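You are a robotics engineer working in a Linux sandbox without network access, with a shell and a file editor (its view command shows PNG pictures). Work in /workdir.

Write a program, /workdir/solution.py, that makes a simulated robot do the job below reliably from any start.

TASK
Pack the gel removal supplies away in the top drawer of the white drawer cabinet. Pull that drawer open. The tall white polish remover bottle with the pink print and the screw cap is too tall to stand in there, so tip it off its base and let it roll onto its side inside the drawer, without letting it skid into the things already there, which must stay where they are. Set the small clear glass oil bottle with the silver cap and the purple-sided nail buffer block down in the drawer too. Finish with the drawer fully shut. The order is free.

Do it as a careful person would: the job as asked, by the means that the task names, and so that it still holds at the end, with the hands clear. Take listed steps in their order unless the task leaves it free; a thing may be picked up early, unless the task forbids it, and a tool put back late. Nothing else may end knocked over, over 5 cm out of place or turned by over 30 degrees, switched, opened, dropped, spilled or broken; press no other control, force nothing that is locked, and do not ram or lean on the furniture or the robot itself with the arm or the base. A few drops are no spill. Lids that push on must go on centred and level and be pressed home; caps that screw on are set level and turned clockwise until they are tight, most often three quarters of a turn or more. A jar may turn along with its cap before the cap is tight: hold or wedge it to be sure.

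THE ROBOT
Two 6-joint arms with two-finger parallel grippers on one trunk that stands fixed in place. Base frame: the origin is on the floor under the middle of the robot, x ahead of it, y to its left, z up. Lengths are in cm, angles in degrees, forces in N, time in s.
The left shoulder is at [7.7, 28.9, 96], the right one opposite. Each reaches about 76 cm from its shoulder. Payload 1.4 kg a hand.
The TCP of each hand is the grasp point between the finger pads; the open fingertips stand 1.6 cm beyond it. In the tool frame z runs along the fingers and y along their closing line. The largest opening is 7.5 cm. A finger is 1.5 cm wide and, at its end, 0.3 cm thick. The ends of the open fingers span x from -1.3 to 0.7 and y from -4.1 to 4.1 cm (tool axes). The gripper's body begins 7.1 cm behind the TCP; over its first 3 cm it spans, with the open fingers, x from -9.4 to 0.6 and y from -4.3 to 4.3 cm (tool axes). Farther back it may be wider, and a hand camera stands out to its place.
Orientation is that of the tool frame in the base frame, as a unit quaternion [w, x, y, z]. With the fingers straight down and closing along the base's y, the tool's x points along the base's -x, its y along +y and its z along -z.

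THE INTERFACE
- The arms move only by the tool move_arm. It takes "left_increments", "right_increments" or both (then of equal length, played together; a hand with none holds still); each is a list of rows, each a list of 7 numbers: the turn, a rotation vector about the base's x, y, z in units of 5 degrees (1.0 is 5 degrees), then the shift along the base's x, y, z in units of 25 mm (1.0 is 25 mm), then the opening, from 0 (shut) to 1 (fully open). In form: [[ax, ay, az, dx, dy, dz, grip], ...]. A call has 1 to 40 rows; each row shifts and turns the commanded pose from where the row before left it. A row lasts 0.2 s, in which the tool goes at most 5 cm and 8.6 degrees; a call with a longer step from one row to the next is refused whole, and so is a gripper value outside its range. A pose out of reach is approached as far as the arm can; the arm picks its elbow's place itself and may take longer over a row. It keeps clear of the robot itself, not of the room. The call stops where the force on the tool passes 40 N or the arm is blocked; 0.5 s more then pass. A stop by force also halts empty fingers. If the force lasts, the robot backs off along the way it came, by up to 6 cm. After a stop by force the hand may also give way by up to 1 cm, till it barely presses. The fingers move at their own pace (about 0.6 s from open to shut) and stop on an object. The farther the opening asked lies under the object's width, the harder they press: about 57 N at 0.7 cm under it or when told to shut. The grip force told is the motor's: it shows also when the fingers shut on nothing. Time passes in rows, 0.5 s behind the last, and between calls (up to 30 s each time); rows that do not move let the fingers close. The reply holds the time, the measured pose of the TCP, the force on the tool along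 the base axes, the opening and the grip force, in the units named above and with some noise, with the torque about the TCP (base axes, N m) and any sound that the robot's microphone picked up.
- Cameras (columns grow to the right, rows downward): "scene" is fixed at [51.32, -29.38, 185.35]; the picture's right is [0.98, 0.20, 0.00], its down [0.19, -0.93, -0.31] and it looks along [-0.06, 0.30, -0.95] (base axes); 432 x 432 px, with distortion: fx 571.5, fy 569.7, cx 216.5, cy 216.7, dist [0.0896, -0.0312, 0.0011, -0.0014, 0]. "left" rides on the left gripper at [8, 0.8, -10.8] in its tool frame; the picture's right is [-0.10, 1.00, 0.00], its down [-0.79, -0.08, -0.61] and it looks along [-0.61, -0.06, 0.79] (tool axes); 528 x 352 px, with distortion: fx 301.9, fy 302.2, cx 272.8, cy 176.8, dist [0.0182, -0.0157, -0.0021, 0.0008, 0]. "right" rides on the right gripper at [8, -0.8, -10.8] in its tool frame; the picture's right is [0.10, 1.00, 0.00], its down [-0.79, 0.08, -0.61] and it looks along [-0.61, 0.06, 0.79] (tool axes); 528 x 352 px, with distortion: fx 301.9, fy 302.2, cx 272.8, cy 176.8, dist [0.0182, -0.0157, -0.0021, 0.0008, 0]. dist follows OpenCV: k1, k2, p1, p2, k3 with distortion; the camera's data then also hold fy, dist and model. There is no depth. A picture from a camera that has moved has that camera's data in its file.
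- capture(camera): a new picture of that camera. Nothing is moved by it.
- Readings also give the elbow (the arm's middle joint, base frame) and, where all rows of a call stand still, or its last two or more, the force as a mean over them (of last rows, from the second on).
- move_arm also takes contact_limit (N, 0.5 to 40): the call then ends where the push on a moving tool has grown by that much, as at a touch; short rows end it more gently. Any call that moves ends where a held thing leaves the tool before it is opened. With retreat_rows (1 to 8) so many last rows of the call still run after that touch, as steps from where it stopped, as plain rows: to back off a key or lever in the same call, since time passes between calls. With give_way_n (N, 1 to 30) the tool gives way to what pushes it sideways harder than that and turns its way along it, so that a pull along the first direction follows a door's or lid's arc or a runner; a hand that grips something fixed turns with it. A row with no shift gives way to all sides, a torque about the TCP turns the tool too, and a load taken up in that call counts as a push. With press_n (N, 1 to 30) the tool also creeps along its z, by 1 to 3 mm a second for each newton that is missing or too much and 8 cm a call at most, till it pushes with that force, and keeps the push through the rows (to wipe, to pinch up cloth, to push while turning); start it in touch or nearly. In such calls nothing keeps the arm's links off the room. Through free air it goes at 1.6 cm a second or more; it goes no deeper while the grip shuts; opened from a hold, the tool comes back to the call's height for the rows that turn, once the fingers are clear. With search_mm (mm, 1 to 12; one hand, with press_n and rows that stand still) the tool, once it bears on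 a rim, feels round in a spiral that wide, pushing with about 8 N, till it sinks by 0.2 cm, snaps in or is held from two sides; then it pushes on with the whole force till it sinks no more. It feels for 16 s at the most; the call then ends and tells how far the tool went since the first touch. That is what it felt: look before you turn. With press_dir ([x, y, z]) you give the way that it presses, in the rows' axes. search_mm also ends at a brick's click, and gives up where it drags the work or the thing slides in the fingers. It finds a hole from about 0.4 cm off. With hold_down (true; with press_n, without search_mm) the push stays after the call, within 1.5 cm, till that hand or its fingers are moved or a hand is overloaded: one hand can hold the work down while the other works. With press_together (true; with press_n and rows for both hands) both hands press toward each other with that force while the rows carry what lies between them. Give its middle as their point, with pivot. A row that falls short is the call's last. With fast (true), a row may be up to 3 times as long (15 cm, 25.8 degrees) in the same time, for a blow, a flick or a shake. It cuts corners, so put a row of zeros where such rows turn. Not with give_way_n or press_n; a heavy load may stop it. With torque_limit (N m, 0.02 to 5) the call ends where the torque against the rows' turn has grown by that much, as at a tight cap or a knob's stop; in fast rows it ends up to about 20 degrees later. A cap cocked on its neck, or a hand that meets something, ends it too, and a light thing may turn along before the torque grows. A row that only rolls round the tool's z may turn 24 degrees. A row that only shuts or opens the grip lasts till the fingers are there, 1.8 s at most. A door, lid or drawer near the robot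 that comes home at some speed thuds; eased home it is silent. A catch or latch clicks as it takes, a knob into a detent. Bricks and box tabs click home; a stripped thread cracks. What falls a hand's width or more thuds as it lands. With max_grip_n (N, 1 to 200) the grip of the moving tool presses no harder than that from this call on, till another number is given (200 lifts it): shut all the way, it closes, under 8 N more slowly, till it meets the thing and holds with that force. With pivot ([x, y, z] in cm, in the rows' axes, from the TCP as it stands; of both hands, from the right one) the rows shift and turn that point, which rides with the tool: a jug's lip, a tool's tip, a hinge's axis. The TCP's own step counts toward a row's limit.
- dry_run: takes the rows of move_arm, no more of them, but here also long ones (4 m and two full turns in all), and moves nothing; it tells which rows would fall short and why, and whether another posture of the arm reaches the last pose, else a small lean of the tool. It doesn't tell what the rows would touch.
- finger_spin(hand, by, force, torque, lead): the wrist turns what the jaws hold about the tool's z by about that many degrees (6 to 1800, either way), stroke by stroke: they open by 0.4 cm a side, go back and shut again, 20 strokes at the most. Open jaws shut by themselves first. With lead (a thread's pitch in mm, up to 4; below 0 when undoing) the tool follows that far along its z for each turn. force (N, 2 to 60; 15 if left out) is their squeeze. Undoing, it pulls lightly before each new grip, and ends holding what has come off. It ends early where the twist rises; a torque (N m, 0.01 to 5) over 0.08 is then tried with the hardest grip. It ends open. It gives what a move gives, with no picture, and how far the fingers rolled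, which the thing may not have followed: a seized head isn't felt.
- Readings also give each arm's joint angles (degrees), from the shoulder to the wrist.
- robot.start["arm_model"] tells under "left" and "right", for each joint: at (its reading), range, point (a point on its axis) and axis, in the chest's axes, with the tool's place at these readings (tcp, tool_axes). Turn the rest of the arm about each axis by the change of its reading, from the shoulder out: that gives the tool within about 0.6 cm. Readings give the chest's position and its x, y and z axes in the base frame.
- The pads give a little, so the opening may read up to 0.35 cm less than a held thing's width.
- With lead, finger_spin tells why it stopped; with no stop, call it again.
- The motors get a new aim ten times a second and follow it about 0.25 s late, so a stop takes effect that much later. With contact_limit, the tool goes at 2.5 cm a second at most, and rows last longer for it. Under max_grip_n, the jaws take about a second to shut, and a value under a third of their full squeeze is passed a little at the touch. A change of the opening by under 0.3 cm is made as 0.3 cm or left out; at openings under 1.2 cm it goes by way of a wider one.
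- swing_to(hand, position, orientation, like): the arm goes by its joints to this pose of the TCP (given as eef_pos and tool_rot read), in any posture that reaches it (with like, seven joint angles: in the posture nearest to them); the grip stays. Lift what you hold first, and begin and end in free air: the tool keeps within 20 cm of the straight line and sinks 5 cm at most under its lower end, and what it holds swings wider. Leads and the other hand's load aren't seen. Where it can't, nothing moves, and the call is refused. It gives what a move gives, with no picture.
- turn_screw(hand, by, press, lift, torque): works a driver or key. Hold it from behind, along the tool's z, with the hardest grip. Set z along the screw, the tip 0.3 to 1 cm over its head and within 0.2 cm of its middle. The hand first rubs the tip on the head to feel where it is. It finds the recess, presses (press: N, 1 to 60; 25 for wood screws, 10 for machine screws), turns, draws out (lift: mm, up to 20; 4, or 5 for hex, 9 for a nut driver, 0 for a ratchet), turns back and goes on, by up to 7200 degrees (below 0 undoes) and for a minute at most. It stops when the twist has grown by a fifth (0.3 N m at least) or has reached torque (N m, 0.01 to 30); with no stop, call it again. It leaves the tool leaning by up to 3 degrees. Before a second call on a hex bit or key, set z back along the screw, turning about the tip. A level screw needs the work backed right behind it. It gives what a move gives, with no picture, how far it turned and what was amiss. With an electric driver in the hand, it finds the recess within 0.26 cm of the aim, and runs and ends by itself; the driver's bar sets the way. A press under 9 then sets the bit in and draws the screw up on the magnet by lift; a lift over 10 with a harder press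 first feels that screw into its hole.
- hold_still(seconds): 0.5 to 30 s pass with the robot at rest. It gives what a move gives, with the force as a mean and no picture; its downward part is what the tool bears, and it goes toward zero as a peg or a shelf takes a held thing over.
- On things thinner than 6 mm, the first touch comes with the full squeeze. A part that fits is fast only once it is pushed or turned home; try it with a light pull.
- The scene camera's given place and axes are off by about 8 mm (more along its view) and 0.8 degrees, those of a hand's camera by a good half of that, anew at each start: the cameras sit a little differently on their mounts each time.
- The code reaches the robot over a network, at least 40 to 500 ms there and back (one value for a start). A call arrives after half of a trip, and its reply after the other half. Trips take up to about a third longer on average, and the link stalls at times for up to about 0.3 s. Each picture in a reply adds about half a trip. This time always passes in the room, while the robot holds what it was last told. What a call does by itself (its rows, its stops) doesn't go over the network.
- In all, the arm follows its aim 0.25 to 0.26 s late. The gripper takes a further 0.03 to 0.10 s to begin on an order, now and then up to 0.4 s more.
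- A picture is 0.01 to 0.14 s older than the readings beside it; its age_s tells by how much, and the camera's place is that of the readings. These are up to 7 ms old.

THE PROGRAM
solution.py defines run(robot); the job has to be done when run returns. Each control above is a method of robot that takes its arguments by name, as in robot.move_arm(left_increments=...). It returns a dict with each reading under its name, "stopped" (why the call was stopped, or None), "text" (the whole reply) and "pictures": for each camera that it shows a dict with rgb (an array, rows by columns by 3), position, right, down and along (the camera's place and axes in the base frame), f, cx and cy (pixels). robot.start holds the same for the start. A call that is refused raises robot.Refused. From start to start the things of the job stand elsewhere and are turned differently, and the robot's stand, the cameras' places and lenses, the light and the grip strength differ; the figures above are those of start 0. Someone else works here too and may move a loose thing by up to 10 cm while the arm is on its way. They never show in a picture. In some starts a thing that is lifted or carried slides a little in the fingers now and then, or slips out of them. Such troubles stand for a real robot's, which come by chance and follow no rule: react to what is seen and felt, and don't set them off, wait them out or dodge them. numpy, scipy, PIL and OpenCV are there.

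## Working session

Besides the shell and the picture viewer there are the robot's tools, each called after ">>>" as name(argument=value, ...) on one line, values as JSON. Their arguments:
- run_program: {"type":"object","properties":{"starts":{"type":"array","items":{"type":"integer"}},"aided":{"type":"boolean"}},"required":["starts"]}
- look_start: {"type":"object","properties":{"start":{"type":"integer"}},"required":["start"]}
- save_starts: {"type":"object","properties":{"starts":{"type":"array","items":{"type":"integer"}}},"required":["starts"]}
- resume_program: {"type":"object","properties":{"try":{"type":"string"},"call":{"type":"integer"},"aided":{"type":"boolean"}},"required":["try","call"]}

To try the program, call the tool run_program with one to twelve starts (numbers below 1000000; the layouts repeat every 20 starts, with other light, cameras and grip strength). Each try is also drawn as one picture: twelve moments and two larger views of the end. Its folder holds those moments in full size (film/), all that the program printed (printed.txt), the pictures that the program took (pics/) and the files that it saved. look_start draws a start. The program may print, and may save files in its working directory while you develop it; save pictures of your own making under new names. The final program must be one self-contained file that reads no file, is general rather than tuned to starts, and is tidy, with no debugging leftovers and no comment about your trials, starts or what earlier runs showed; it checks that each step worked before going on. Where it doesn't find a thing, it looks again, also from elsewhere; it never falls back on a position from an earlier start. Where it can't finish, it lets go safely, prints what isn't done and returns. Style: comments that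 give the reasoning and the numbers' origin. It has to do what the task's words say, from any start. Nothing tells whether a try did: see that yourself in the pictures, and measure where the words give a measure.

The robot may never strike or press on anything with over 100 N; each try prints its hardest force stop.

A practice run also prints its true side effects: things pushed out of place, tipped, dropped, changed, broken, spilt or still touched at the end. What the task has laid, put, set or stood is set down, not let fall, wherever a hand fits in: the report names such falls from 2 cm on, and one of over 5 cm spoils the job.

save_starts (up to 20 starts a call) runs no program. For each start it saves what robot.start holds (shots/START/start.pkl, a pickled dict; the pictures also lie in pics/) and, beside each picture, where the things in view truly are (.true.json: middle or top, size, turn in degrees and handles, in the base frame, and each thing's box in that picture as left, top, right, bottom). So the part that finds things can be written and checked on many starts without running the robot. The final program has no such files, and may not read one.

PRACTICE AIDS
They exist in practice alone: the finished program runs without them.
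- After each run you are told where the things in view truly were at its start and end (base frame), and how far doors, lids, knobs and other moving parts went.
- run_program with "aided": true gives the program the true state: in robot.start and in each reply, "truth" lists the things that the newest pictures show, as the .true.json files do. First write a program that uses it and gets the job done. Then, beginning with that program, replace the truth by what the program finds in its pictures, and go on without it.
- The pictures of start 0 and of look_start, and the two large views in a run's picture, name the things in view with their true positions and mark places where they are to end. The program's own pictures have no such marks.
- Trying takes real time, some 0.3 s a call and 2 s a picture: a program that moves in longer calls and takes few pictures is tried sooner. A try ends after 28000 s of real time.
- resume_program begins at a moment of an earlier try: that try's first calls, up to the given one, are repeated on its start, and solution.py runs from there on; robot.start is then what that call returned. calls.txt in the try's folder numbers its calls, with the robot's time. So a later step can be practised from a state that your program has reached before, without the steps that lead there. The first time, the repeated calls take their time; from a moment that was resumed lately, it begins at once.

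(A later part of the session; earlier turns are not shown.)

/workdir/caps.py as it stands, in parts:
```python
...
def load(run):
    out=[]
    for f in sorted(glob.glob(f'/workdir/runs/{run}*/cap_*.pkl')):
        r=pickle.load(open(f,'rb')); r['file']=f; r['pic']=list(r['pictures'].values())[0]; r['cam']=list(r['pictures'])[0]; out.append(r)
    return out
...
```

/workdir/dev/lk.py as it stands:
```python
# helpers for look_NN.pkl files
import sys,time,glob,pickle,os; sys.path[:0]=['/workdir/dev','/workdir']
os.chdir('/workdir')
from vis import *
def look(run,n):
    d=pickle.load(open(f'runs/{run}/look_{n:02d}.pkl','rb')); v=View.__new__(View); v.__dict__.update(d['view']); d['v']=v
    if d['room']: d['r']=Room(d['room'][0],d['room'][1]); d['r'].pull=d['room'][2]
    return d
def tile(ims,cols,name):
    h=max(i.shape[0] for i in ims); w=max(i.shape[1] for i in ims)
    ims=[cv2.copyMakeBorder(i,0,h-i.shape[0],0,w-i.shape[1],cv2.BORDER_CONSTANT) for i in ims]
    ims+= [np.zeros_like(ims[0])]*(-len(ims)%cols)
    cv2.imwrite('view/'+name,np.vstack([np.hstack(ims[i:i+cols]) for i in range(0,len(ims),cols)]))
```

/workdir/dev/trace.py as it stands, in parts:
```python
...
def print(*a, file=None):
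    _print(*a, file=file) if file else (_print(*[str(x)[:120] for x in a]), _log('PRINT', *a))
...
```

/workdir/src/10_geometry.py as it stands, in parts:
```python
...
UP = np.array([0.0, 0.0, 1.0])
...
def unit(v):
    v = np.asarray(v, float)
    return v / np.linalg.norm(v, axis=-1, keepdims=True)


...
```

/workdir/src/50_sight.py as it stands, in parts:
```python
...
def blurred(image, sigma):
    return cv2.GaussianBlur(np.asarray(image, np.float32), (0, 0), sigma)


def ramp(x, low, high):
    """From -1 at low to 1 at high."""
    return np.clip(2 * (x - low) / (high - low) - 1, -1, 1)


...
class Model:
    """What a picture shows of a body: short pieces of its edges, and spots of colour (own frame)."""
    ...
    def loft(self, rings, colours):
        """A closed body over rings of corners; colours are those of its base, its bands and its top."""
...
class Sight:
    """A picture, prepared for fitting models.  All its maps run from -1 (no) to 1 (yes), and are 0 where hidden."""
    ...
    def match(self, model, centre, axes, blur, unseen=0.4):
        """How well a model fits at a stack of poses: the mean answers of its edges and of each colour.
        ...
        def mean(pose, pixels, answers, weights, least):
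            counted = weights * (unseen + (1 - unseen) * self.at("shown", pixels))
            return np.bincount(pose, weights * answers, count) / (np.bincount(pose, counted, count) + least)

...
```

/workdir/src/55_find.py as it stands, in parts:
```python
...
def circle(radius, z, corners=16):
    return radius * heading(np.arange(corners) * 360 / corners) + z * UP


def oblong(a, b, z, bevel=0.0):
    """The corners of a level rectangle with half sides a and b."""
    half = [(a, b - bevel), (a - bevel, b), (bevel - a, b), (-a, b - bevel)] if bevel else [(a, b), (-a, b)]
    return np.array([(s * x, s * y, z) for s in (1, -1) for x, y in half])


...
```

View /workdir/view/a.png

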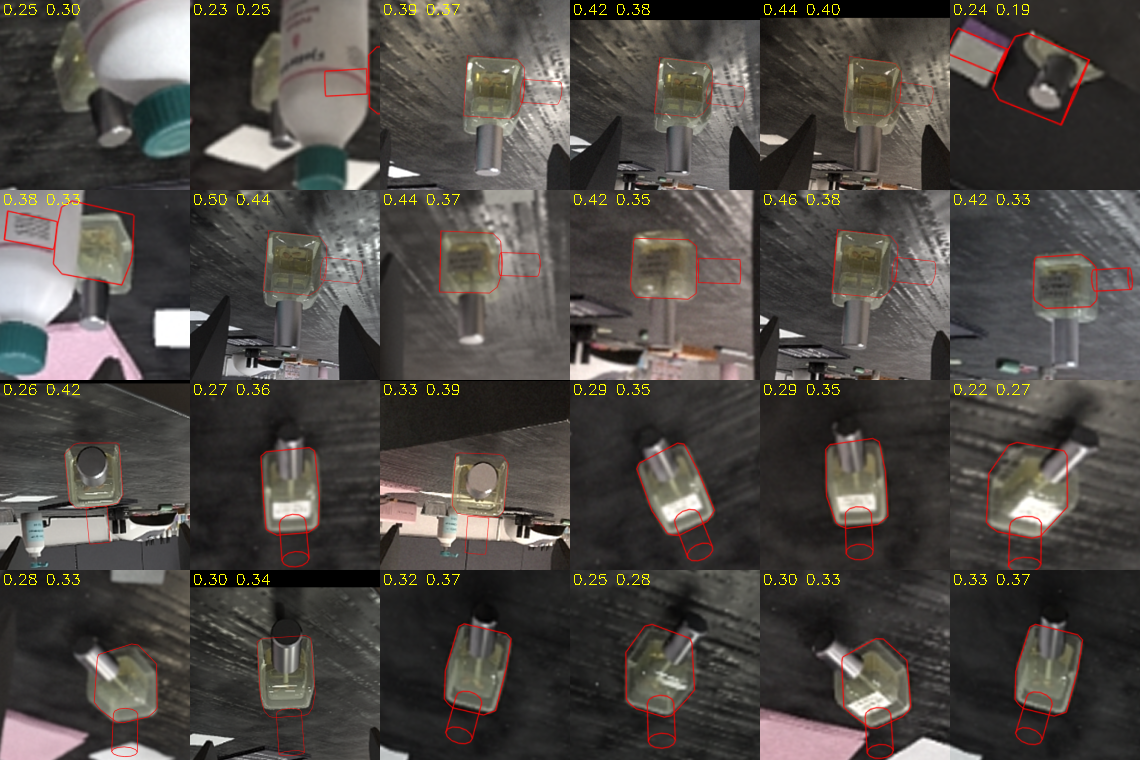

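```bash
cd /workdir/dev && cat > oilfeat2.py <<'E'
from lk import *
from multiprocessing import Pool
base=-3.6
cap=Model(.6); cap.loft([circle(.85,base+z,12) for z in (4.4,7.2)],[None,'C','T'])
stripes=Model(.6)
for c in circle(.85,0,12): stripes.line(c+(base+4.6)*UP,c+(base+7)*UP,unit(c))
body=Model(.6); body.loft([oblong(r,r,base+z,.35) for r,z in [(1.75,0),(1.75,3.7),(1.4,4.25)]],[None]*4)
def one(r):
    (kind,run,n,t,step),fits,sh=r; v=look(run,n)['v']; S=Sight(v)
    light=blurred(v.rgb,.8).mean(-1); gy,gx=np.gradient(np.log(light+15)); g=np.hypot(gx,gy)
    out=[]
    for f in fits:
        if f is None: out.append(None); continue
        P=f[0][None],f[1][None],1.2; sc=v.focal[0]/np.linalg.norm(f[0]-v.eye)
        busy=ramp(blurred(g,2),0.02,0.08)
        for c in 'CT': S.maps[c,0]=np.float32(busy*v.clear); S.maps.pop((c,1.2),None)
        x=S.match(cap,*P)
        out.append(dict(cap=x['edge'][0],busy=x['C'][0],stripes=S.match(stripes,*P)['edge'][0],body=S.match(body,*P)['edge'][0],score=f[2]))
    return out
res=pickle.load(open('dev/oil_%s.pkl'%sys.argv[1],'rb'))
with Pool(2) as P: F=P.map(one,res,chunksize=8)
pickle.dump(F,open('dev/oilfeat2_%s.pkl'%sys.argv[1],'wb'))
for k in F[0][0]:
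    line='%-9s'%k
    for kind,i in ('lying',1),('standing',1),('none',1),('standing',0),('lying',0),('none',0):
        a=[f[i][k] for f,r in zip(F,res) if r[0][0]==kind and f[i]]
        line+=' | %s/%s %5.2f %5.2f %5.2f'%(kind[:2],'SL'[i],*np.percentile(a,[10,50,90]))
    print(line)
for w in (0,0,0),(.3,0,0),(0,.1,0),(0,0,.3),(.3,.05,0),(.3,.1,0),(.3,0,.3),(.3,.1,.3):
    val=lambda f:f['score']+w[0]*f['cap']+w[1]*f['busy']+w[2]*f['stripes']
    line=str(w)
    for kind,i in ('standing',0),('lying',1):
        a=[(val(f[i]),val(f[i])-val(f[1-i])) for f,r in zip(F,res) if r[0][0]==kind and f[0] and f[1] and max(f[0]['score'],f[1]['score'])>.27]
        a=np.array(a); line+=' %s sc %s margin %s'%(kind[:2],np.percentile(a[:,0],[5,50]),np.percentile(a[:,1],[2,5,10,50]))
    line+=' none %s'%np.percentile([max(val(x) for x in f if x) for f,r in zip(F,res) if r[0][0]=='none' and any(f)],[90,98,100]); print(line)
E
export OMP_NUM_THREADS=1 OPENBLAS_NUM_THREADS=1; python oilfeat2.py base;  python oilfeat2.py white
```

```text
cap       | ly/L  0.11  0.19  0.25 | st/L  0.03  0.10  0.19 | no/L  0.02  0.10  0.23 | st/S  0.18  0.30  0.37 | ly/S -0.06 -0.01  0.08 | no/S  0.00  0.05  0.13
busy      | ly/L  0.32  0.81  0.86 | st/L -0.77 -0.33  0.57 | no/L -0.82 -0.33  0.37 | st/S -0.12  0.42  0.82 | ly/S -0.44  0.29  0.67 | no/S -0.75 -0.23  0.31
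stripes   | ly/L  0.26  0.41  0.49 | st/L -0.05  0.04  0.21 | no/L -0.05  0.06  0.20 | st/S  0.07  0.20  0.38 | ly/S -0.28 -0.14  0.05 | no/S -0.10  0.00  0.12
body      | ly/L  0.20  0.33  0.38 | st/L  0.16  0.27  0.36 | no/L  0.04  0.15  0.25 | st/S  0.19  0.38  0.47 | ly/S  0.11  0.26  0.35 | no/S  0.06  0.15  0.23
score     | ly/L  0.31  0.38  0.43 | st/L  0.28  0.36  0.41 | no/L  0.18  0.21  0.24 | st/S  0.36  0.46  0.50 | ly/S  0.25  0.30  0.34 | no/S  0.14  0.18  0.21
(0, 0, 0) st sc [0.37 0.47] margin [0.   0.04 0.05 0.09] ly sc [0.3  0.38] margin [-0.04 -0.01  0.01  0.07] none [0.24 0.26 0.31]
(0.3, 0, 0) st sc [0.44 0.55] margin [0.03 0.07 0.09 0.15] ly sc [0.34 0.44] margin [-0.02  0.03  0.05  0.13] none [0.3  0.34 0.4 ]
(0, 0.1, 0) st sc [0.38 0.51] margin [0.03 0.06 0.07 0.16] ly sc [0.35 0.45] margin [-0.08 -0.    0.03  0.13] none [0.27 0.3  0.33]
(0, 0, 0.3) st sc [0.44 0.53] margin [0.03 0.06 0.07 0.15] ly sc [0.39 0.5 ] margin [0.06 0.11 0.16 0.24] none [0.29 0.33 0.35]
(0.3, 0.05, 0) st sc [0.45 0.58] margin [0.06 0.08 0.11 0.18] ly sc [0.36 0.47] margin [-0.02  0.04  0.06  0.16] none [0.3  0.35 0.37]
(0.3, 0.1, 0) st sc [0.44 0.6 ] margin [0.06 0.09 0.1  0.21] ly sc [0.4  0.51] margin [-0.06  0.04  0.07  0.18] none [0.32 0.35 0.4 ]
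(0.3, 0, 0.3) st sc [0.51 0.62] margin [0.03 0.08 0.12 0.21] ly sc [0.43 0.55] margin [0.08 0.16 0.2  0.29] none [0.35 0.41 0.44]
(0.3, 0.1, 0.3) st sc [0.54 0.67] margin [0.06 0.12 0.16 0.27] ly sc [0.47 0.63] margin [0.04 0.18 0.23 0.34] none [0.37 0.43 0.47]
cap       | ly/L  0.11  0.18  0.25 | st/L  0.02  0.11  0.20 | no/L  0.03  0.14  0.25 | st/S  0.17  0.30  0.37 | ly/S -0.06 -0.01  0.07 | no/S  0.00  0.06  0.13
busy      | ly/L  0.40  0.81  0.86 | st/L -0.66 -0.00  0.75 | no/L -0.76 -0.28  0.34 | st/S -0.11  0.41  0.82 | ly/S -0.45  0.30  0.67 | no/S -0.71 -0.26  0.30
stripes   | ly/L  0.29  0.41  0.49 | st/L -0.11  0.02  0.16 | no/L -0.09  0.07  0.20 | st/S  0.06  0.21  0.38 | ly/S -0.27 -0.14  0.00 | no/S -0.11  0.01  0.12
body      | ly/L  0.21  0.34  0.38 | st/L  0.11  0.24  0.35 | no/L  0.03  0.12  0.23 | st/S  0.19  0.37  0.47 | ly/S  0.11  0.26  0.36 | no/S  0.07  0.15  0.24
score     | ly/L  0.27  0.35  0.42 | st/L  0.19  0.26  0.35 | no/L  0.12  0.19  0.24 | st/S  0.36  0.47  0.53 | ly/S  0.25  0.31  0.36 | no/S  0.15  0.18  0.22
(0, 0, 0) st sc [0.38 0.48] margin [0.05 0.06 0.09 0.21] ly sc [0.27 0.36] margin [-0.07 -0.06 -0.04  0.04] none [0.24 0.28 0.31]
(0.3, 0, 0) st sc [0.46 0.57] margin [0.09 0.11 0.15 0.25] ly sc [0.31 0.41] margin [-0.05 -0.01  0.    0.11] none [0.3  0.37 0.41]
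(0, 0.1, 0) st sc [0.4  0.53] margin [0.03 0.07 0.11 0.23] ly sc [0.34 0.43] margin [-0.07 -0.04 -0.02  0.1 ] none [0.25 0.29 0.34]
(0, 0, 0.3) st sc [0.44 0.54] margin [0.11 0.15 0.17 0.27] ly sc [0.36 0.48] margin [0.02 0.09 0.12 0.2 ] none [0.27 0.32 0.34]
(0.3, 0.05, 0) st sc [0.46 0.59] margin [0.09 0.12 0.16 0.27] ly sc [0.34 0.45] margin [-0.03 -0.    0.01  0.13] none [0.29 0.35 0.39]
(0.3, 0.1, 0) st sc [0.46 0.62] margin [0.08 0.12 0.17 0.29] ly sc [0.37 0.48] margin [-0.02 -0.    0.03  0.16] none [0.3  0.34 0.39]
(0.3, 0, 0.3) st sc [0.52 0.64] margin [0.14 0.19 0.22 0.32] ly sc [0.39 0.54] margin [0.04 0.13 0.17 0.26] none [0.34 0.42 0.45]
(0.3, 0.1, 0.3) st sc [0.56 0.68] margin [0.18 0.2  0.23 0.35] ly sc [0.46 0.61] margin [0.05 0.16 0.19 0.31] none [0.33 0.41 0.43]
```

```bash
cd /workdir; ls; ls src src_bak_048 dev; wc -l src/*; cat b.sh
```

```text
b.sh
caps.py
dev
log.txt
mont.py
pics
runs
shots
solution.py
src
src_bak_039
src_bak_045
src_bak_047
src_bak_048
start0
tab.py
view
dev:
aided1.py
aided2.py
build.py
c1.py
c2.pkl
c2.py
c3.py
c4.py
c5.py
c6.py
cal.pkl
cam.py
chk.py
d1.py
d2.py
d3.py
d4.py
d5.py
data.py
e1.py
e10.py
e11.py
e2.py
e3.py
e4.py
e5.py
e6.py
e7.py
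e8.py
e9.py
ed.py
f1.py
f2.py
f3.py
f4.py
f5.py
f6.py
f7.py
fails.py
g1.py
g2.py
g3.py
h1.py
h2.py
h3.py
h4.py
h5.pkl
h5.py
h6.py
h7.py
h8.py
in_fingers.py
kin.py
lay.py
lk.py
m1.py
m2.py
m3.py
m4.py
mot.py
n1.py
n2.py
oil_base.pkl
oil_white.pkl
oileval.py
oilfeat.pkl
oilfeat.py
oilfeat2.py
oilfeat2_base.pkl
oilfeat2_white.pkl
oilrep.py
oilset.pkl
oilset.py
old_fit.py
p15.py
plan_test.py
pt2.py
pt3.py
pt4.py
pt5.py
pt6.py
pt7.py
res.py
routes.pkl
rt.py
s1.py
s10.py
s11.pkl
s11.py
s12.pkl
s12.py
s13.py
s14.py
s15.py
s16.py
s17.py
s18.py
s2.py
s3.py
s30.py
s31.py
s32.py
s33.py
s34.py
s4.py
s5.py
s6.py
s7.py
s8.py
s9.py
sm.sh
st1.py
t1.py
t10.py
t11.py
t12.py
t2.py
t3.py
t4.py
t5.py
t6.py
t7.py
t8.py
t9.py
trace.py
v1.py
v2.py
v3.py
v4.py
v5.py
vis.py

src:
10_geometry.py
15_camera.py
20_arm.py
30_room.py
40_body.py
50_sight.py
52_furniture.py
55_find.py
60_plans.py
70_job.py

src_bak_048:
10_geometry.py
15_camera.py
20_arm.py
30_room.py
40_body.py
50_sight.py
52_furniture.py
55_find.py
60_plans.py
70_job.py
    86 src/10_geometry.py
    55 src/15_camera.py
   104 src/20_arm.py
   188 src/30_room.py
   318 src/40_body.py
   198 src/50_sight.py
   108 src/52_furniture.py
   108 src/55_find.py
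   343 src/60_plans.py
   564 src/70_job.py
  2072 total
cd /workdir; cat src/[1-7]*.py "$@" > solution.py; python -m pyflakes solution.py 2>/dev/null; python -c "import solution"
```

```bash
cd /workdir; cat src/50_sight.py
```

```text
# --------------------------------------------------------------------------
# Seeing.  Furniture and things are found by moving a model of them until its
# outline lies on the picture's edges and its faces on the right colours.
# --------------------------------------------------------------------------


def blurred(image, sigma):
    return cv2.GaussianBlur(np.asarray(image, np.float32), (0, 0), sigma)


def ramp(x, low, high):
    """From -1 at low to 1 at high."""
    return np.clip(2 * (x - low) / (high - low) - 1, -1, 1)


def tints(rgb):
    """Log ratios of red and of blue to green, with the camera's colour cast taken out.

    The robot, the desk and the cabinet are all neutral, so the commonest tint near neutral is the cast.
    """
    log = np.log(blurred(rgb, 1.0) + 8)
    red, blue = log[..., 0] - log[..., 1], log[..., 2] - log[..., 1]
    lit = (rgb[..., 1] > 25) & (rgb.max(-1) < 245)
    counts = np.histogram2d(red[lit], blue[lit], 81, [(-0.405, 0.405)] * 2)[0]
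    a, b = grid(*[np.linspace(-0.4, 0.4, 81)] * 2)
    cast = (blurred(counts, 2.5).ravel() * np.exp(-(a * a + b * b) / (2 * 0.17 ** 2))).argmax()
    return red - a[cast], blue - b[cast]


class Model:
    """What a picture shows of a body: short pieces of its edges, and spots of colour (own frame)."""

    def __init__(self, step, own=None):
        self.step = step
        self.own = own                          # a colour that ends at the body's outline
        self.edges = np.zeros((0, 4, 3))        # the two ends, and the normals of the faces on either side
        self.sharp = np.zeros(0, bool)          # a crease shows from anywhere, a soft edge only as outline
        self.spots = {}                         # by colour: place, and normal times area

    def line(self, a, b, one, other=None):
        """An edge between two faces, or a line drawn on one."""
        ends = np.linspace(a, b, 1 + max(1, round(np.linalg.norm(np.subtract(b, a)) / self.step)))
        pieces = np.stack(np.broadcast_arrays(ends[:-1], ends[1:], one, one if other is None else other), 1)
        self.edges = np.concatenate([self.edges, pieces])
        self.sharp = np.r_[self.sharp, [other is None or np.dot(one, other) < 0.5] * len(pieces)]

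    def face(self, corners, colour=None):
        """Four corners, anticlockwise as seen from outside.  Returns the normal."""
        a, b, c, d = np.array(corners, float)
        area = np.cross(c - a, d - b) / 2
        if colour:
            counts = [max(1, round(np.linalg.norm(side) / self.step / 1.5)) for side in (b - a, d - a)]
            s, t = (x[:, None] for x in grid(*[(np.arange(n) + 0.5) / n for n in counts]))
            places = (1 - t) * (a + s * (b - a)) + t * (d + s * (c - d))
            spots = np.stack(np.broadcast_arrays(places, area / len(places)), 1)
            self.spots[colour] = np.concatenate([self.spots.get(colour, np.zeros((0, 2, 3))), spots])
        return unit(area)

    def loft(self, rings, colours):
        """A closed body over rings of corners; colours are those of its base, its bands and its top."""
        rings = np.array(rings, float)
        rings = np.concatenate([0 * rings[:1] + rings[0].mean(0), rings, 0 * rings[:1] + rings[-1].mean(0)])
        bands, corners = range(len(rings) - 1), range(rings.shape[1])
        normals = [[self.face([rings[k, i - 1], rings[k, i], rings[k + 1, i], rings[k + 1, i - 1]], colours[k])
                    for i in corners] for k in bands]
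        for k, i in itertools.product(bands[1:], corners):
            if normals[k - 1][i] @ (rings[k + 1, i] - rings[k, i]) < 0:      # a hollow edge is mostly hidden
                self.line(rings[k, i - 1], rings[k, i], normals[k - 1][i], normals[k][i])
            if k < bands[-1]:
                self.line(rings[k, i - 1], rings[k + 1, i - 1], normals[k][i - 1], normals[k][i])


class Sight:
    """A picture, prepared for fitting models.  All its maps run from -1 (no) to 1 (yes), and are 0 where hidden."""

    def __init__(self, view, furniture=False):
        self.view = view
        rgb = blurred(view.rgb, 0.8)
        gy, gx = np.gradient(rgb, axis=(0, 1))
        xx, yy, xy = (gx * gx).sum(-1), (gy * gy).sum(-1), (gx * gy).sum(-1)
        # Contrast counts only up to a little over the grain, so that faint edges weigh as much as harsh ones.
        light = rgb.mean(-1)
        faint = 3 * np.median(xx + yy) + (0.02 * light) ** 2 + 0.5
        crest = (xx + yy + cv2.dilate(xx + yy, np.ones((5, 5), np.uint8))) / 2
        red, blue = tints(view.rgb)
        if furniture:
            # The folds of the teal towel run beside the cabinet's edges and would be taken for them.
            faint[cv2.dilate(np.uint8(red < -0.2), np.ones((5, 5), np.uint8)) > 0] = np.inf
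        else:
            # The shading on a round body runs beside its outline, but unlike an edge it outlasts blurring.
            faint += 2 * (blurred(gx, 3) ** 2 + blurred(gy, 3) ** 2).sum(-1)
        neutral = ramp(np.hypot(red, blue), 0.25, 0.1)
        olive = np.maximum(-blue - 2.0 * np.abs(red), 0)
        maps = {"edge": np.stack([yy - xx, -2 * xy], -1) / (crest + faint)[..., None],      # twice the edge's angle
                "teal": ramp(-red, 0.04, 0.3),
                "purple": ramp(np.minimum(np.minimum(blue, 2 * blue - red), 2.5 * red), -0.05, 0.2),
                "olive": ramp(olive - 0.7 * blurred(olive, 60), 0.0, 0.07),     # the lamp's broad glare is olive too
                "neutral": neutral,
                "white": np.minimum(neutral, ramp(light, 45, 105)),
                "grey": np.minimum(np.minimum(neutral, ramp(light, 40, 80)),
                                   ramp(blurred(np.sqrt(xx + yy), 1.0) / (light + 20), 0.08, 0.02)),
                "shown": np.ones_like(light)}
        self.maps = {(key, 0): np.float32((image.T * view.clear.T).T) for key, image in maps.items()}

    def at(self, key, pixels, blur=0):
        if (key, blur) not in self.maps:
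            gain = blur if key == "edge" else 1.0       # blurring dilutes a thin line
            self.maps[key, blur] = gain * blurred(self.maps[key, 0], blur)
        return self.view.sample(np.ascontiguousarray(self.maps[key, blur]), pixels)

    def match(self, model, centre, axes, blur, unseen=0.4):
        """How well a model fits at a stack of poses: the mean answers of its edges and of each colour.

        What is out of sight answers 0, with the weight unseen.
        """
        count = len(centre)
        eye = ((self.view.eye - centre)[:, None] @ axes)[:, 0]

        def mean(pose, pixels, answers, weights, least):
            counted = weights * (unseen + (1 - unseen) * self.at("shown", pixels))
            return np.bincount(pose, weights * answers, count) / (np.bincount(pose, counted, count) + least)

        def pixels_of(points, pose, which):
            return self.view.project((points @ np.swapaxes(axes, 1, 2))[pose, which] + centre[pose])

        start, end, *normals = np.moveaxis(model.edges, 1, 0)
        one, other = (eye @ normal.T > (start * normal).sum(1) for normal in normals)
        pose, which = np.nonzero((one != other) | (one & model.sharp))
        a, b = pixels_of(start, pose, which), pixels_of(end, pose, which)
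        x, y = (b - a).T
        c, s = self.at("edge", (a + b) / 2, blur).T
        length = np.hypot(x, y) + 1e-6
        found = {"edge": mean(pose, (a + b) / 2, (c * (x * x - y * y) + s * 2 * x * y) / length ** 2, length, 1.0)}
        if model.own:
            pixels = pixels_of((start + end) / 2 + 0.35 * unit(sum(normals)), pose, which)
            outline = length * (one != other)[pose, which]
            found["round it"] = mean(pose, pixels, -self.at(model.own, pixels, blur), outline, 1.0)
        for colour, spots in model.spots.items():
            place, area = np.moveaxis(spots, 1, 0)
            facing = (eye @ area.T - (place * area).sum(1)) / np.linalg.norm(eye, axis=1, keepdims=True)
            pose, which = np.nonzero(facing > 0)
            pixels = pixels_of(place, pose, which)
            # Less than about a square centimetre of a colour says little either way.
            found[colour] = mean(pose, pixels, self.at(colour, pixels, blur), facing[pose, which], 0.7)
        return found

    def score(self, *placed, **options):
        """Edges and colours in one number, 1 at best.  Edges weigh more, for the light changes them less."""
        found = self.match(*placed, **options)
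        edge = found.pop("edge")
        return 0.65 * edge + 0.35 * np.mean(list(found.values()), 0) if found else edge


def evolve(score, guess, spread, blur):
    """The parameters x near a guess that give the best score(x, blur), and that score.

    A cloud of tries follows its best members and takes their shape, while the picture goes from
    blurred to sharp.  x is expected within about spread of the guess; farther off it has to fit better to win.
    """
    rng = np.random.default_rng(0)
    mean, shape = np.zeros(len(guess)), np.eye(len(guess))
    x = np.concatenate([[mean], rng.normal(size=(300, len(guess)))])
    weights = np.log(20.5 / np.arange(1, 21))
    weights /= weights.sum()
    for blur in np.repeat(np.geomspace(blur, 1.2, 5).round(1), 4):
        value = score(guess + x * spread, blur) - 0.003 * (x * x).sum(1)
        elite = x[np.argsort(-value)[:20]]
        shape = 0.2 * shape + 0.8 * ((elite - mean).T * weights) @ (elite - mean) + 1e-5 * np.eye(len(guess))
        mean = weights @ elite
        x = np.concatenate([elite[:1], rng.multivariate_normal(mean, shape, 160)])
    return guess + elite[0] * spread, value.max()


def search(score, seeds, spread, blur, count=3):
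    """As evolve, from the best few of many seeds that lie well apart."""
    values = np.concatenate([score(part, blur) for part in np.array_split(seeds, 1 + len(seeds) // 2000)])
    least, fits = min(values.max(), 0.6 * values.max()), []
    while len(fits) < count and values.max() >= least:
        guess = seeds[values.argmax()]
        fits.append(evolve(score, guess, spread, blur))
        values[np.linalg.norm((seeds - guess) / spread, axis=1) < 3.0] = -np.inf
    return max(fits, key=lambda fit: fit[1])


def find_mount(view, gap):
    """How far a hand's camera (given in the tool's frame) sits off its place, from its own fingers; and the score."""
    # One finger's outline as traced in the camera's picture: x, thickness and z.
    outline = [(-3.93, 0, -3.2), (-0.95, 0, 1.2), (0.6, 0.14, 1.77), (0.6, 0.8, -1.2),
               (0.6, 2.35, -5.0), (0.6, 2.35, -6.26), (-1.5, 2.45, -6.26)]
    model, sight = Model(0.5), Sight(view)
    for side, (a, b) in itertools.product((-1, 1), zip(outline, outline[1:])):
        model.line(*(np.add([a, b], (0, gap / 2, 0)) * (1, side, 1)), (1, 0, 0))
    across = np.arange(-1.2, 1.21, 0.12)
    x, value = search(lambda x, blur: sight.score(model, -x @ view.axes.T, turn(2, 0 * x[:, 0]), blur),
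                      np.stack(grid(across, across, np.arange(-2, 2.1, 0.25)), -1), (0.1, 0.1, 0.2), 2.5)
    return view.axes @ x, value
```

```bash
cd /workdir; cat src/55_find.py
```

```text
# --------------------------------------------------------------------------
# Finding the three things.  Their profiles were traced in close pictures.
# --------------------------------------------------------------------------


def circle(radius, z, corners=16):
    return radius * heading(np.arange(corners) * 360 / corners) + z * UP


def oblong(a, b, z, bevel=0.0):
    """The corners of a level rectangle with half sides a and b."""
    half = [(a, b - bevel), (a - bevel, b), (bevel - a, b), (-a, b - bevel)] if bevel else [(a, b), (-a, b)]
    return np.array([(s * x, s * y, z) for s in (1, -1) for x, y in half])


def thing_model(name, lying=False):
    """Profiles are pairs of a radius, or half a width, and a height over the base."""
    model = Model(1.0) if name == REMOVER else Model(0.6, "olive" if name == OIL else "grey")
    base = -SIZE[name][2] / 2
    if name == REMOVER:
        profile = [(1.9, 0), (2.4, 0.5), (2.4, 9), (1.95, 9.9), (1.25, 11.2), (1.25, 11.8), (1.35, 11.8), (1.35, 13.6)]
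        model.loft([circle(r, base + z) for r, z in profile], ["white"] * 4 + [None] * 3 + ["teal"] * 2)
        # The label's pink line tells the range from close by, where the base is out of the picture.
        ring = circle(2.4, base + 8.05)
        for a, b in zip(ring, np.roll(ring, 1, 0)):
            model.line(a, b, unit((a + b) * (1, 1, 0)))
    elif name == OIL:
        profile = [(1.75, 0.0), (1.75, 3.7), (1.4, 4.25)]
        model.loft([oblong(r, r, base + z, 0.35) for r, z in profile], ["olive", "olive", "olive", None])
        # The cap mirrors the dark desk, but on its side the bright ceiling.
        colours = [None, "white", None] if lying else [None, "neutral", "neutral"]
        model.loft([circle(0.85, base + z, 12) for z in (4.4, 7.2)], colours)
    else:
        model.loft([oblong(1.8, 1.35, z) for z in (base, -base)], ["grey", "purple", "grey"])
    return model


MODELS = {name: thing_model(name) for name in SIZE}
LYING_OIL = thing_model(OIL, True)
# How each can rest, with the bearings that look different.
RESTS = {REMOVER: [(np.eye(3), range(1)), (turn(1, 90), range(0, 360, 12))],
         OIL: [(np.eye(3), range(0, 90, 30)), (turn(1, 90), range(0, 360, 30))],
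         BUFFER: [(np.eye(3), range(0, 180, 20)), (turn(0, 90), range(0, 180, 20)), (turn(1, 90), range(0, 180, 20))]}
# Points on each whose colour gives it away.  The oil's cap may hide one of its points, but not both.
MARKS = {REMOVER: ([(0, 0, 6.0)], "teal"), OIL: ([(1, 1, -1.8), (-1, -1, -1.8)], "olive"),
         BUFFER: ([(0, 0, 0.3)], "grey")}
# Chance fits on the desk's clutter stay under these scores; a thing in plain sight scores 0.1 to 0.2 more.
SURE = {REMOVER: 0.34, OIL: 0.32, BUFFER: 0.35}
FLOOR_CELL = 0.25       # the drawer's floor is mapped about as finely as a picture from 45 cm shows it


def find_thing(sight, name, feet):
    """The best fit of a thing that rests, in whichever way, over one of these spots; and the score."""
    best = None, 0.0
    marks, colour = MARKS[name]
    for odd, (rest, bearings) in enumerate(RESTS[name]):
        def placed(x):
            return x[:, :3], turn(0, x[:, 3]) @ turn(1, x[:, 4]) @ turn(2, x[:, 5]) @ rest

        model = LYING_OIL if name == OIL and rest[2, 2] < 0.5 else MODELS[name]
        spot, way = grid(range(len(feet)), bearings)
        seeds = np.c_[feet[spot.astype(int)] + UP * (np.abs(rest[2]) @ SIZE[name]) / 2, 0 * way, 0 * way, way]
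        pixels = sight.view.project(seeds[:, None, :3] + marks @ np.swapaxes(placed(seeds)[1], 1, 2))
        likely = np.where(sight.view.shows(pixels), sight.at(colour, pixels, 1.5), -1).max(1)
        seeds = seeds[np.argsort(-likely)[:min(6000, (likely > -0.8).sum())]]
        if not len(seeds):
            continue
        scale = sight.view.focal[0] / np.linalg.norm(seeds[:, :3] - sight.view.eye, axis=1).min()      # pixels per cm
        # The camera's own height and lean are a little uncertain, so the thing's are left as free.
        x, value = search(lambda x, blur: sight.score(model, *placed(x), blur), seeds,
                          (0.7, 0.7, 0.6, 1.5, 1.5, 10.0), np.clip(0.3 * scale, 1.5, 5.0).round(1), 4)
        # Standing on its base is the likeliest, so another way has to fit clearly better.
        value -= 0.04 * bool(odd)
        if value > best[1] and np.abs(seeds[:, 2] - x[2]).min() < 2.8:
            best = Thing(name, x[:3], turn(2, x[5]) @ rest), value
    return best


def share_in_sight(view, thing):
    """How much of a thing lies in the picture and isn't hidden by the fingers."""
    return view.shows(view.project(thing.centre + MODELS[thing.name].edges[:, 0] @ thing.axes.T)).mean()


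def find_contents(view, room):
    """Boxes round whatever else stands out from the open drawer's dark floor; and where the floor was in sight."""
    view, cell = copy.copy(view), FLOOR_CELL
    for body in room.drawer_parts()[0], room.box(FRONT_U, 30, -CABINET_HALF, CABINET_HALF, GAP_TOP_Z, CABINET_Z):
        view.hide(body.corners(), 6)
    for thing in room.things.values():
        view.hide(thing.box().corners(), 8)
    us = np.arange(INSIDE_U + 1, INSIDE_U + INSIDE_LENGTH, cell) - room.pull
    vs = np.arange(0.5 - INSIDE_HALF, INSIDE_HALF - 0.5, cell)
    floor = np.stack(grid(us, vs, [DRAWER_Z + 2.0]), -1).reshape(len(us), len(vs), 3)
    pixels = view.project(room.to_base(floor))
    shown = view.shows(pixels) & (floor[..., 0] < FRONT_U - 1)
    if not shown.any():
        return [], shown
    light = view.sample(blurred(view.rgb.max(-1), 1.0), pixels)
    # The floor's stains are up to 1.6 times as light as the floor; the things are at least twice as light.
    bright = np.uint8(shown & (light > 1.6 * np.median(light[shown]) + 15))
    boxes = []
    for outline in cv2.findContours(bright, cv2.RETR_EXTERNAL, cv2.CHAIN_APPROX_SIMPLE)[0]:
        if cv2.contourArea(outline) * cell ** 2 > 2.0:
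            (v, u), (wide, long), angle = cv2.minAreaRect(outline)
            # A single picture tells no height; the tallest of them, the brush, is 3.5 cm high.
            middle = room.to_base([us[0] + u * cell, vs[0] + v * cell, DRAWER_Z + 1.75])
            boxes.append(Box(middle, (long * cell + 0.4, wide * cell + 0.4, 3.5), room.yaw - angle))
    return boxes, shown
```

```bash
cd /workdir/dev; cat oilfeat2.py; echo ------; cat oileval.py; echo -----; cat oilrep.py; echo ----; cat lay.py; diff ../src_bak_048/55_find.py ../src/55_find.py
```

```text
from lk import *
from multiprocessing import Pool
base=-3.6
cap=Model(.6); cap.loft([circle(.85,base+z,12) for z in (4.4,7.2)],[None,'C','T'])
stripes=Model(.6)
for c in circle(.85,0,12): stripes.line(c+(base+4.6)*UP,c+(base+7)*UP,unit(c))
body=Model(.6); body.loft([oblong(r,r,base+z,.35) for r,z in [(1.75,0),(1.75,3.7),(1.4,4.25)]],[None]*4)
def one(r):
    (kind,run,n,t,step),fits,sh=r; v=look(run,n)['v']; S=Sight(v)
    light=blurred(v.rgb,.8).mean(-1); gy,gx=np.gradient(np.log(light+15)); g=np.hypot(gx,gy)
    out=[]
    for f in fits:
        if f is None: out.append(None); continue
        P=f[0][None],f[1][None],1.2; sc=v.focal[0]/np.linalg.norm(f[0]-v.eye)
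        busy=ramp(blurred(g,2),0.02,0.08)
        for c in 'CT': S.maps[c,0]=np.float32(busy*v.clear); S.maps.pop((c,1.2),None)
        x=S.match(cap,*P)
        out.append(dict(cap=x['edge'][0],busy=x['C'][0],stripes=S.match(stripes,*P)['edge'][0],body=S.match(body,*P)['edge'][0],score=f[2]))
    return out
res=pickle.load(open('dev/oil_%s.pkl'%sys.argv[1],'rb'))
with Pool(2) as P: F=P.map(one,res,chunksize=8)
pickle.dump(F,open('dev/oilfeat2_%s.pkl'%sys.argv[1],'wb'))
for k in F[0][0]:
    line='%-9s'%k
    for kind,i in ('lying',1),('standing',1),('none',1),('standing',0),('lying',0),('none',0):
        a=[f[i][k] for f,r in zip(F,res) if r[0][0]==kind and f[i]]
        line+=' | %s/%s %5.2f %5.2f %5.2f'%(kind[:2],'SL'[i],*np.percentile(a,[10,50,90]))
    print(line)
for w in (0,0,0),(.3,0,0),(0,.1,0),(0,0,.3),(.3,.05,0),(.3,.1,0),(.3,0,.3),(.3,.1,.3):
    val=lambda f:f['score']+w[0]*f['cap']+w[1]*f['busy']+w[2]*f['stripes']
    line=str(w)
    for kind,i in ('standing',0),('lying',1):
        a=[(val(f[i]),val(f[i])-val(f[1-i])) for f,r in zip(F,res) if r[0][0]==kind and f[0] and f[1] and max(f[0]['score'],f[1]['score'])>.27]
        a=np.array(a); line+=' %s sc %s margin %s'%(kind[:2],np.percentile(a[:,0],[5,50]),np.percentile(a[:,1],[2,5,10,50]))
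    line+=' none %s'%np.percentile([max(val(x) for x in f if x) for f,r in zip(F,res) if r[0][0]=='none' and any(f)],[90,98,100]); print(line)
------
# full detection on the oil test set with the present source; writes dev/oil_TAG.pkl
from lk import *
from multiprocessing import Pool
def per_rest(S,feet):
    out=[]; all_=RESTS[OIL]
    for r in all_:
        RESTS[OIL]=[r]; f,s=find_thing(S,OIL,feet); out.append(f and (f.centre,f.axes,s))
    RESTS[OIL]=all_
    return out
def one(row):
    kind,run,n,t,step=row; d=look(run,n); S=Sight(d['v']); feet=d['r'].footing()
    if t is not None and kind!='none': feet=feet[np.linalg.norm((feet-t[0])[:,:2],axis=1)<15]
    fits=per_rest(S,feet)
    return row,fits,[f and share_in_sight(d['v'],Thing(OIL,f[0],f[1])) for f in fits]
if __name__=='__main__':
    rows=pickle.load(open('dev/oilset.pkl','rb'))
    with Pool(2) as P: res=P.map(one,rows,chunksize=8)
    pickle.dump(res,open('dev/oil_%s.pkl'%sys.argv[1],'wb'))
-----
from lk import *
def report(tag,pen=0.04):
    res=pickle.load(open('dev/oil_%s.pkl'%tag,'rb')); out={}
    for (kind,run,n,t,step),fits,sh in res:
        v=[(f[2]-pen*i if f else 0) for i,f in enumerate(fits)]; i=int(np.argmax(v)); f=fits[i]
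        if kind=='none': out.setdefault(kind,[]).append(v[i] if f and sh[i]>0.6 else 0); continue
        want=int(kind=='lying'); g=fits[want]
        good=g is not None and np.linalg.norm((g[0]-t[0])[:2])<5.5 and (not want or abs(wrap(bearing(g[1][:,2])-bearing(t[1][:,2])))<15)
        out.setdefault(kind,[]).append((good,v[want],v[want]-v[1-want]))
    print(tag,'pen',pen)
    for k in 'standing','lying':
        a=np.array(out[k],float); print(' ',k,'good %.2f'%a[:,0].mean(),'score p2,10,50',np.percentile(a[:,1],[2,10,50]),'margin p2,10,50',np.percentile(a[:,2],[2,10,50]),'wrong %.3f'%(a[:,2]<0).mean())
    print('  none p50,90,98,max',np.percentile(out['none'],[50,90,98,100]))
if __name__=='__main__':
    for tag in sys.argv[1:]:
        report(tag); report(tag,0.0)
----

# ---- practice hook: lay the oil on the desk first, to try the recovery
_next = Job.next_step
def _lay(s):
    rng = np.random.default_rng(int(abs(s.room.origin[0]) * 1e4) % 100000)
    for b in rng.permutation(np.arange(-180, 180, 30)):
        pl = desk_places(s.room, OIL, 90)
        pl.cost = np.where(np.abs(wrap(bearing(pl.axes[:, :, 2]) - b)) < 5, pl.cost, np.inf)
        c = plan_direct(s.hands, s.room.things[OIL], pl, {})
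        if c.hand and c.cost < 14:
            _log('LAY bearing', b, 'cost %.1f' % c.cost)
            s.carry(OIL, c)
            s.room.lose(OIL, s.room.things[OIL].centre)
            return
def _next_step(s):
    if not _J.get('laid') and not s.room.missing and s.packed(REMOVER):
        _J['laid'] = True
        return 'laying', lambda: _lay(s)
    return _next(s)
Job.next_step = _next_step
_wrap(None, 'raising', after=lambda r, dt, h, t, p, R: t.lying and _log('RAISED by', to_rotvec(r)[1].round(), 'from', -np.degrees(np.arcsin(R[2, 0])).round()))
16c16
< def thing_model(name):
---
> def thing_model(name, lying=False):
30c30,32
<         model.loft([circle(0.85, base + z, 12) for z in (4.4, 7.2)], [None, "neutral", "neutral"])
---
>         # The cap mirrors the dark desk, but on its side the bright ceiling.
>         colours = [None, "white", None] if lying else [None, "neutral", "neutral"]
>         model.loft([circle(0.85, base + z, 12) for z in (4.4, 7.2)], colours)
36a39
> LYING_OIL = thing_model(OIL, True)
56a60
>         model = LYING_OIL if name == OIL and rest[2, 2] < 0.5 else MODELS[name]
66c70
<         x, value = search(lambda x, blur: sight.score(MODELS[name], *placed(x), blur), seeds,
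---
>         x, value = search(lambda x, blur: sight.score(model, *placed(x), blur), seeds,
```

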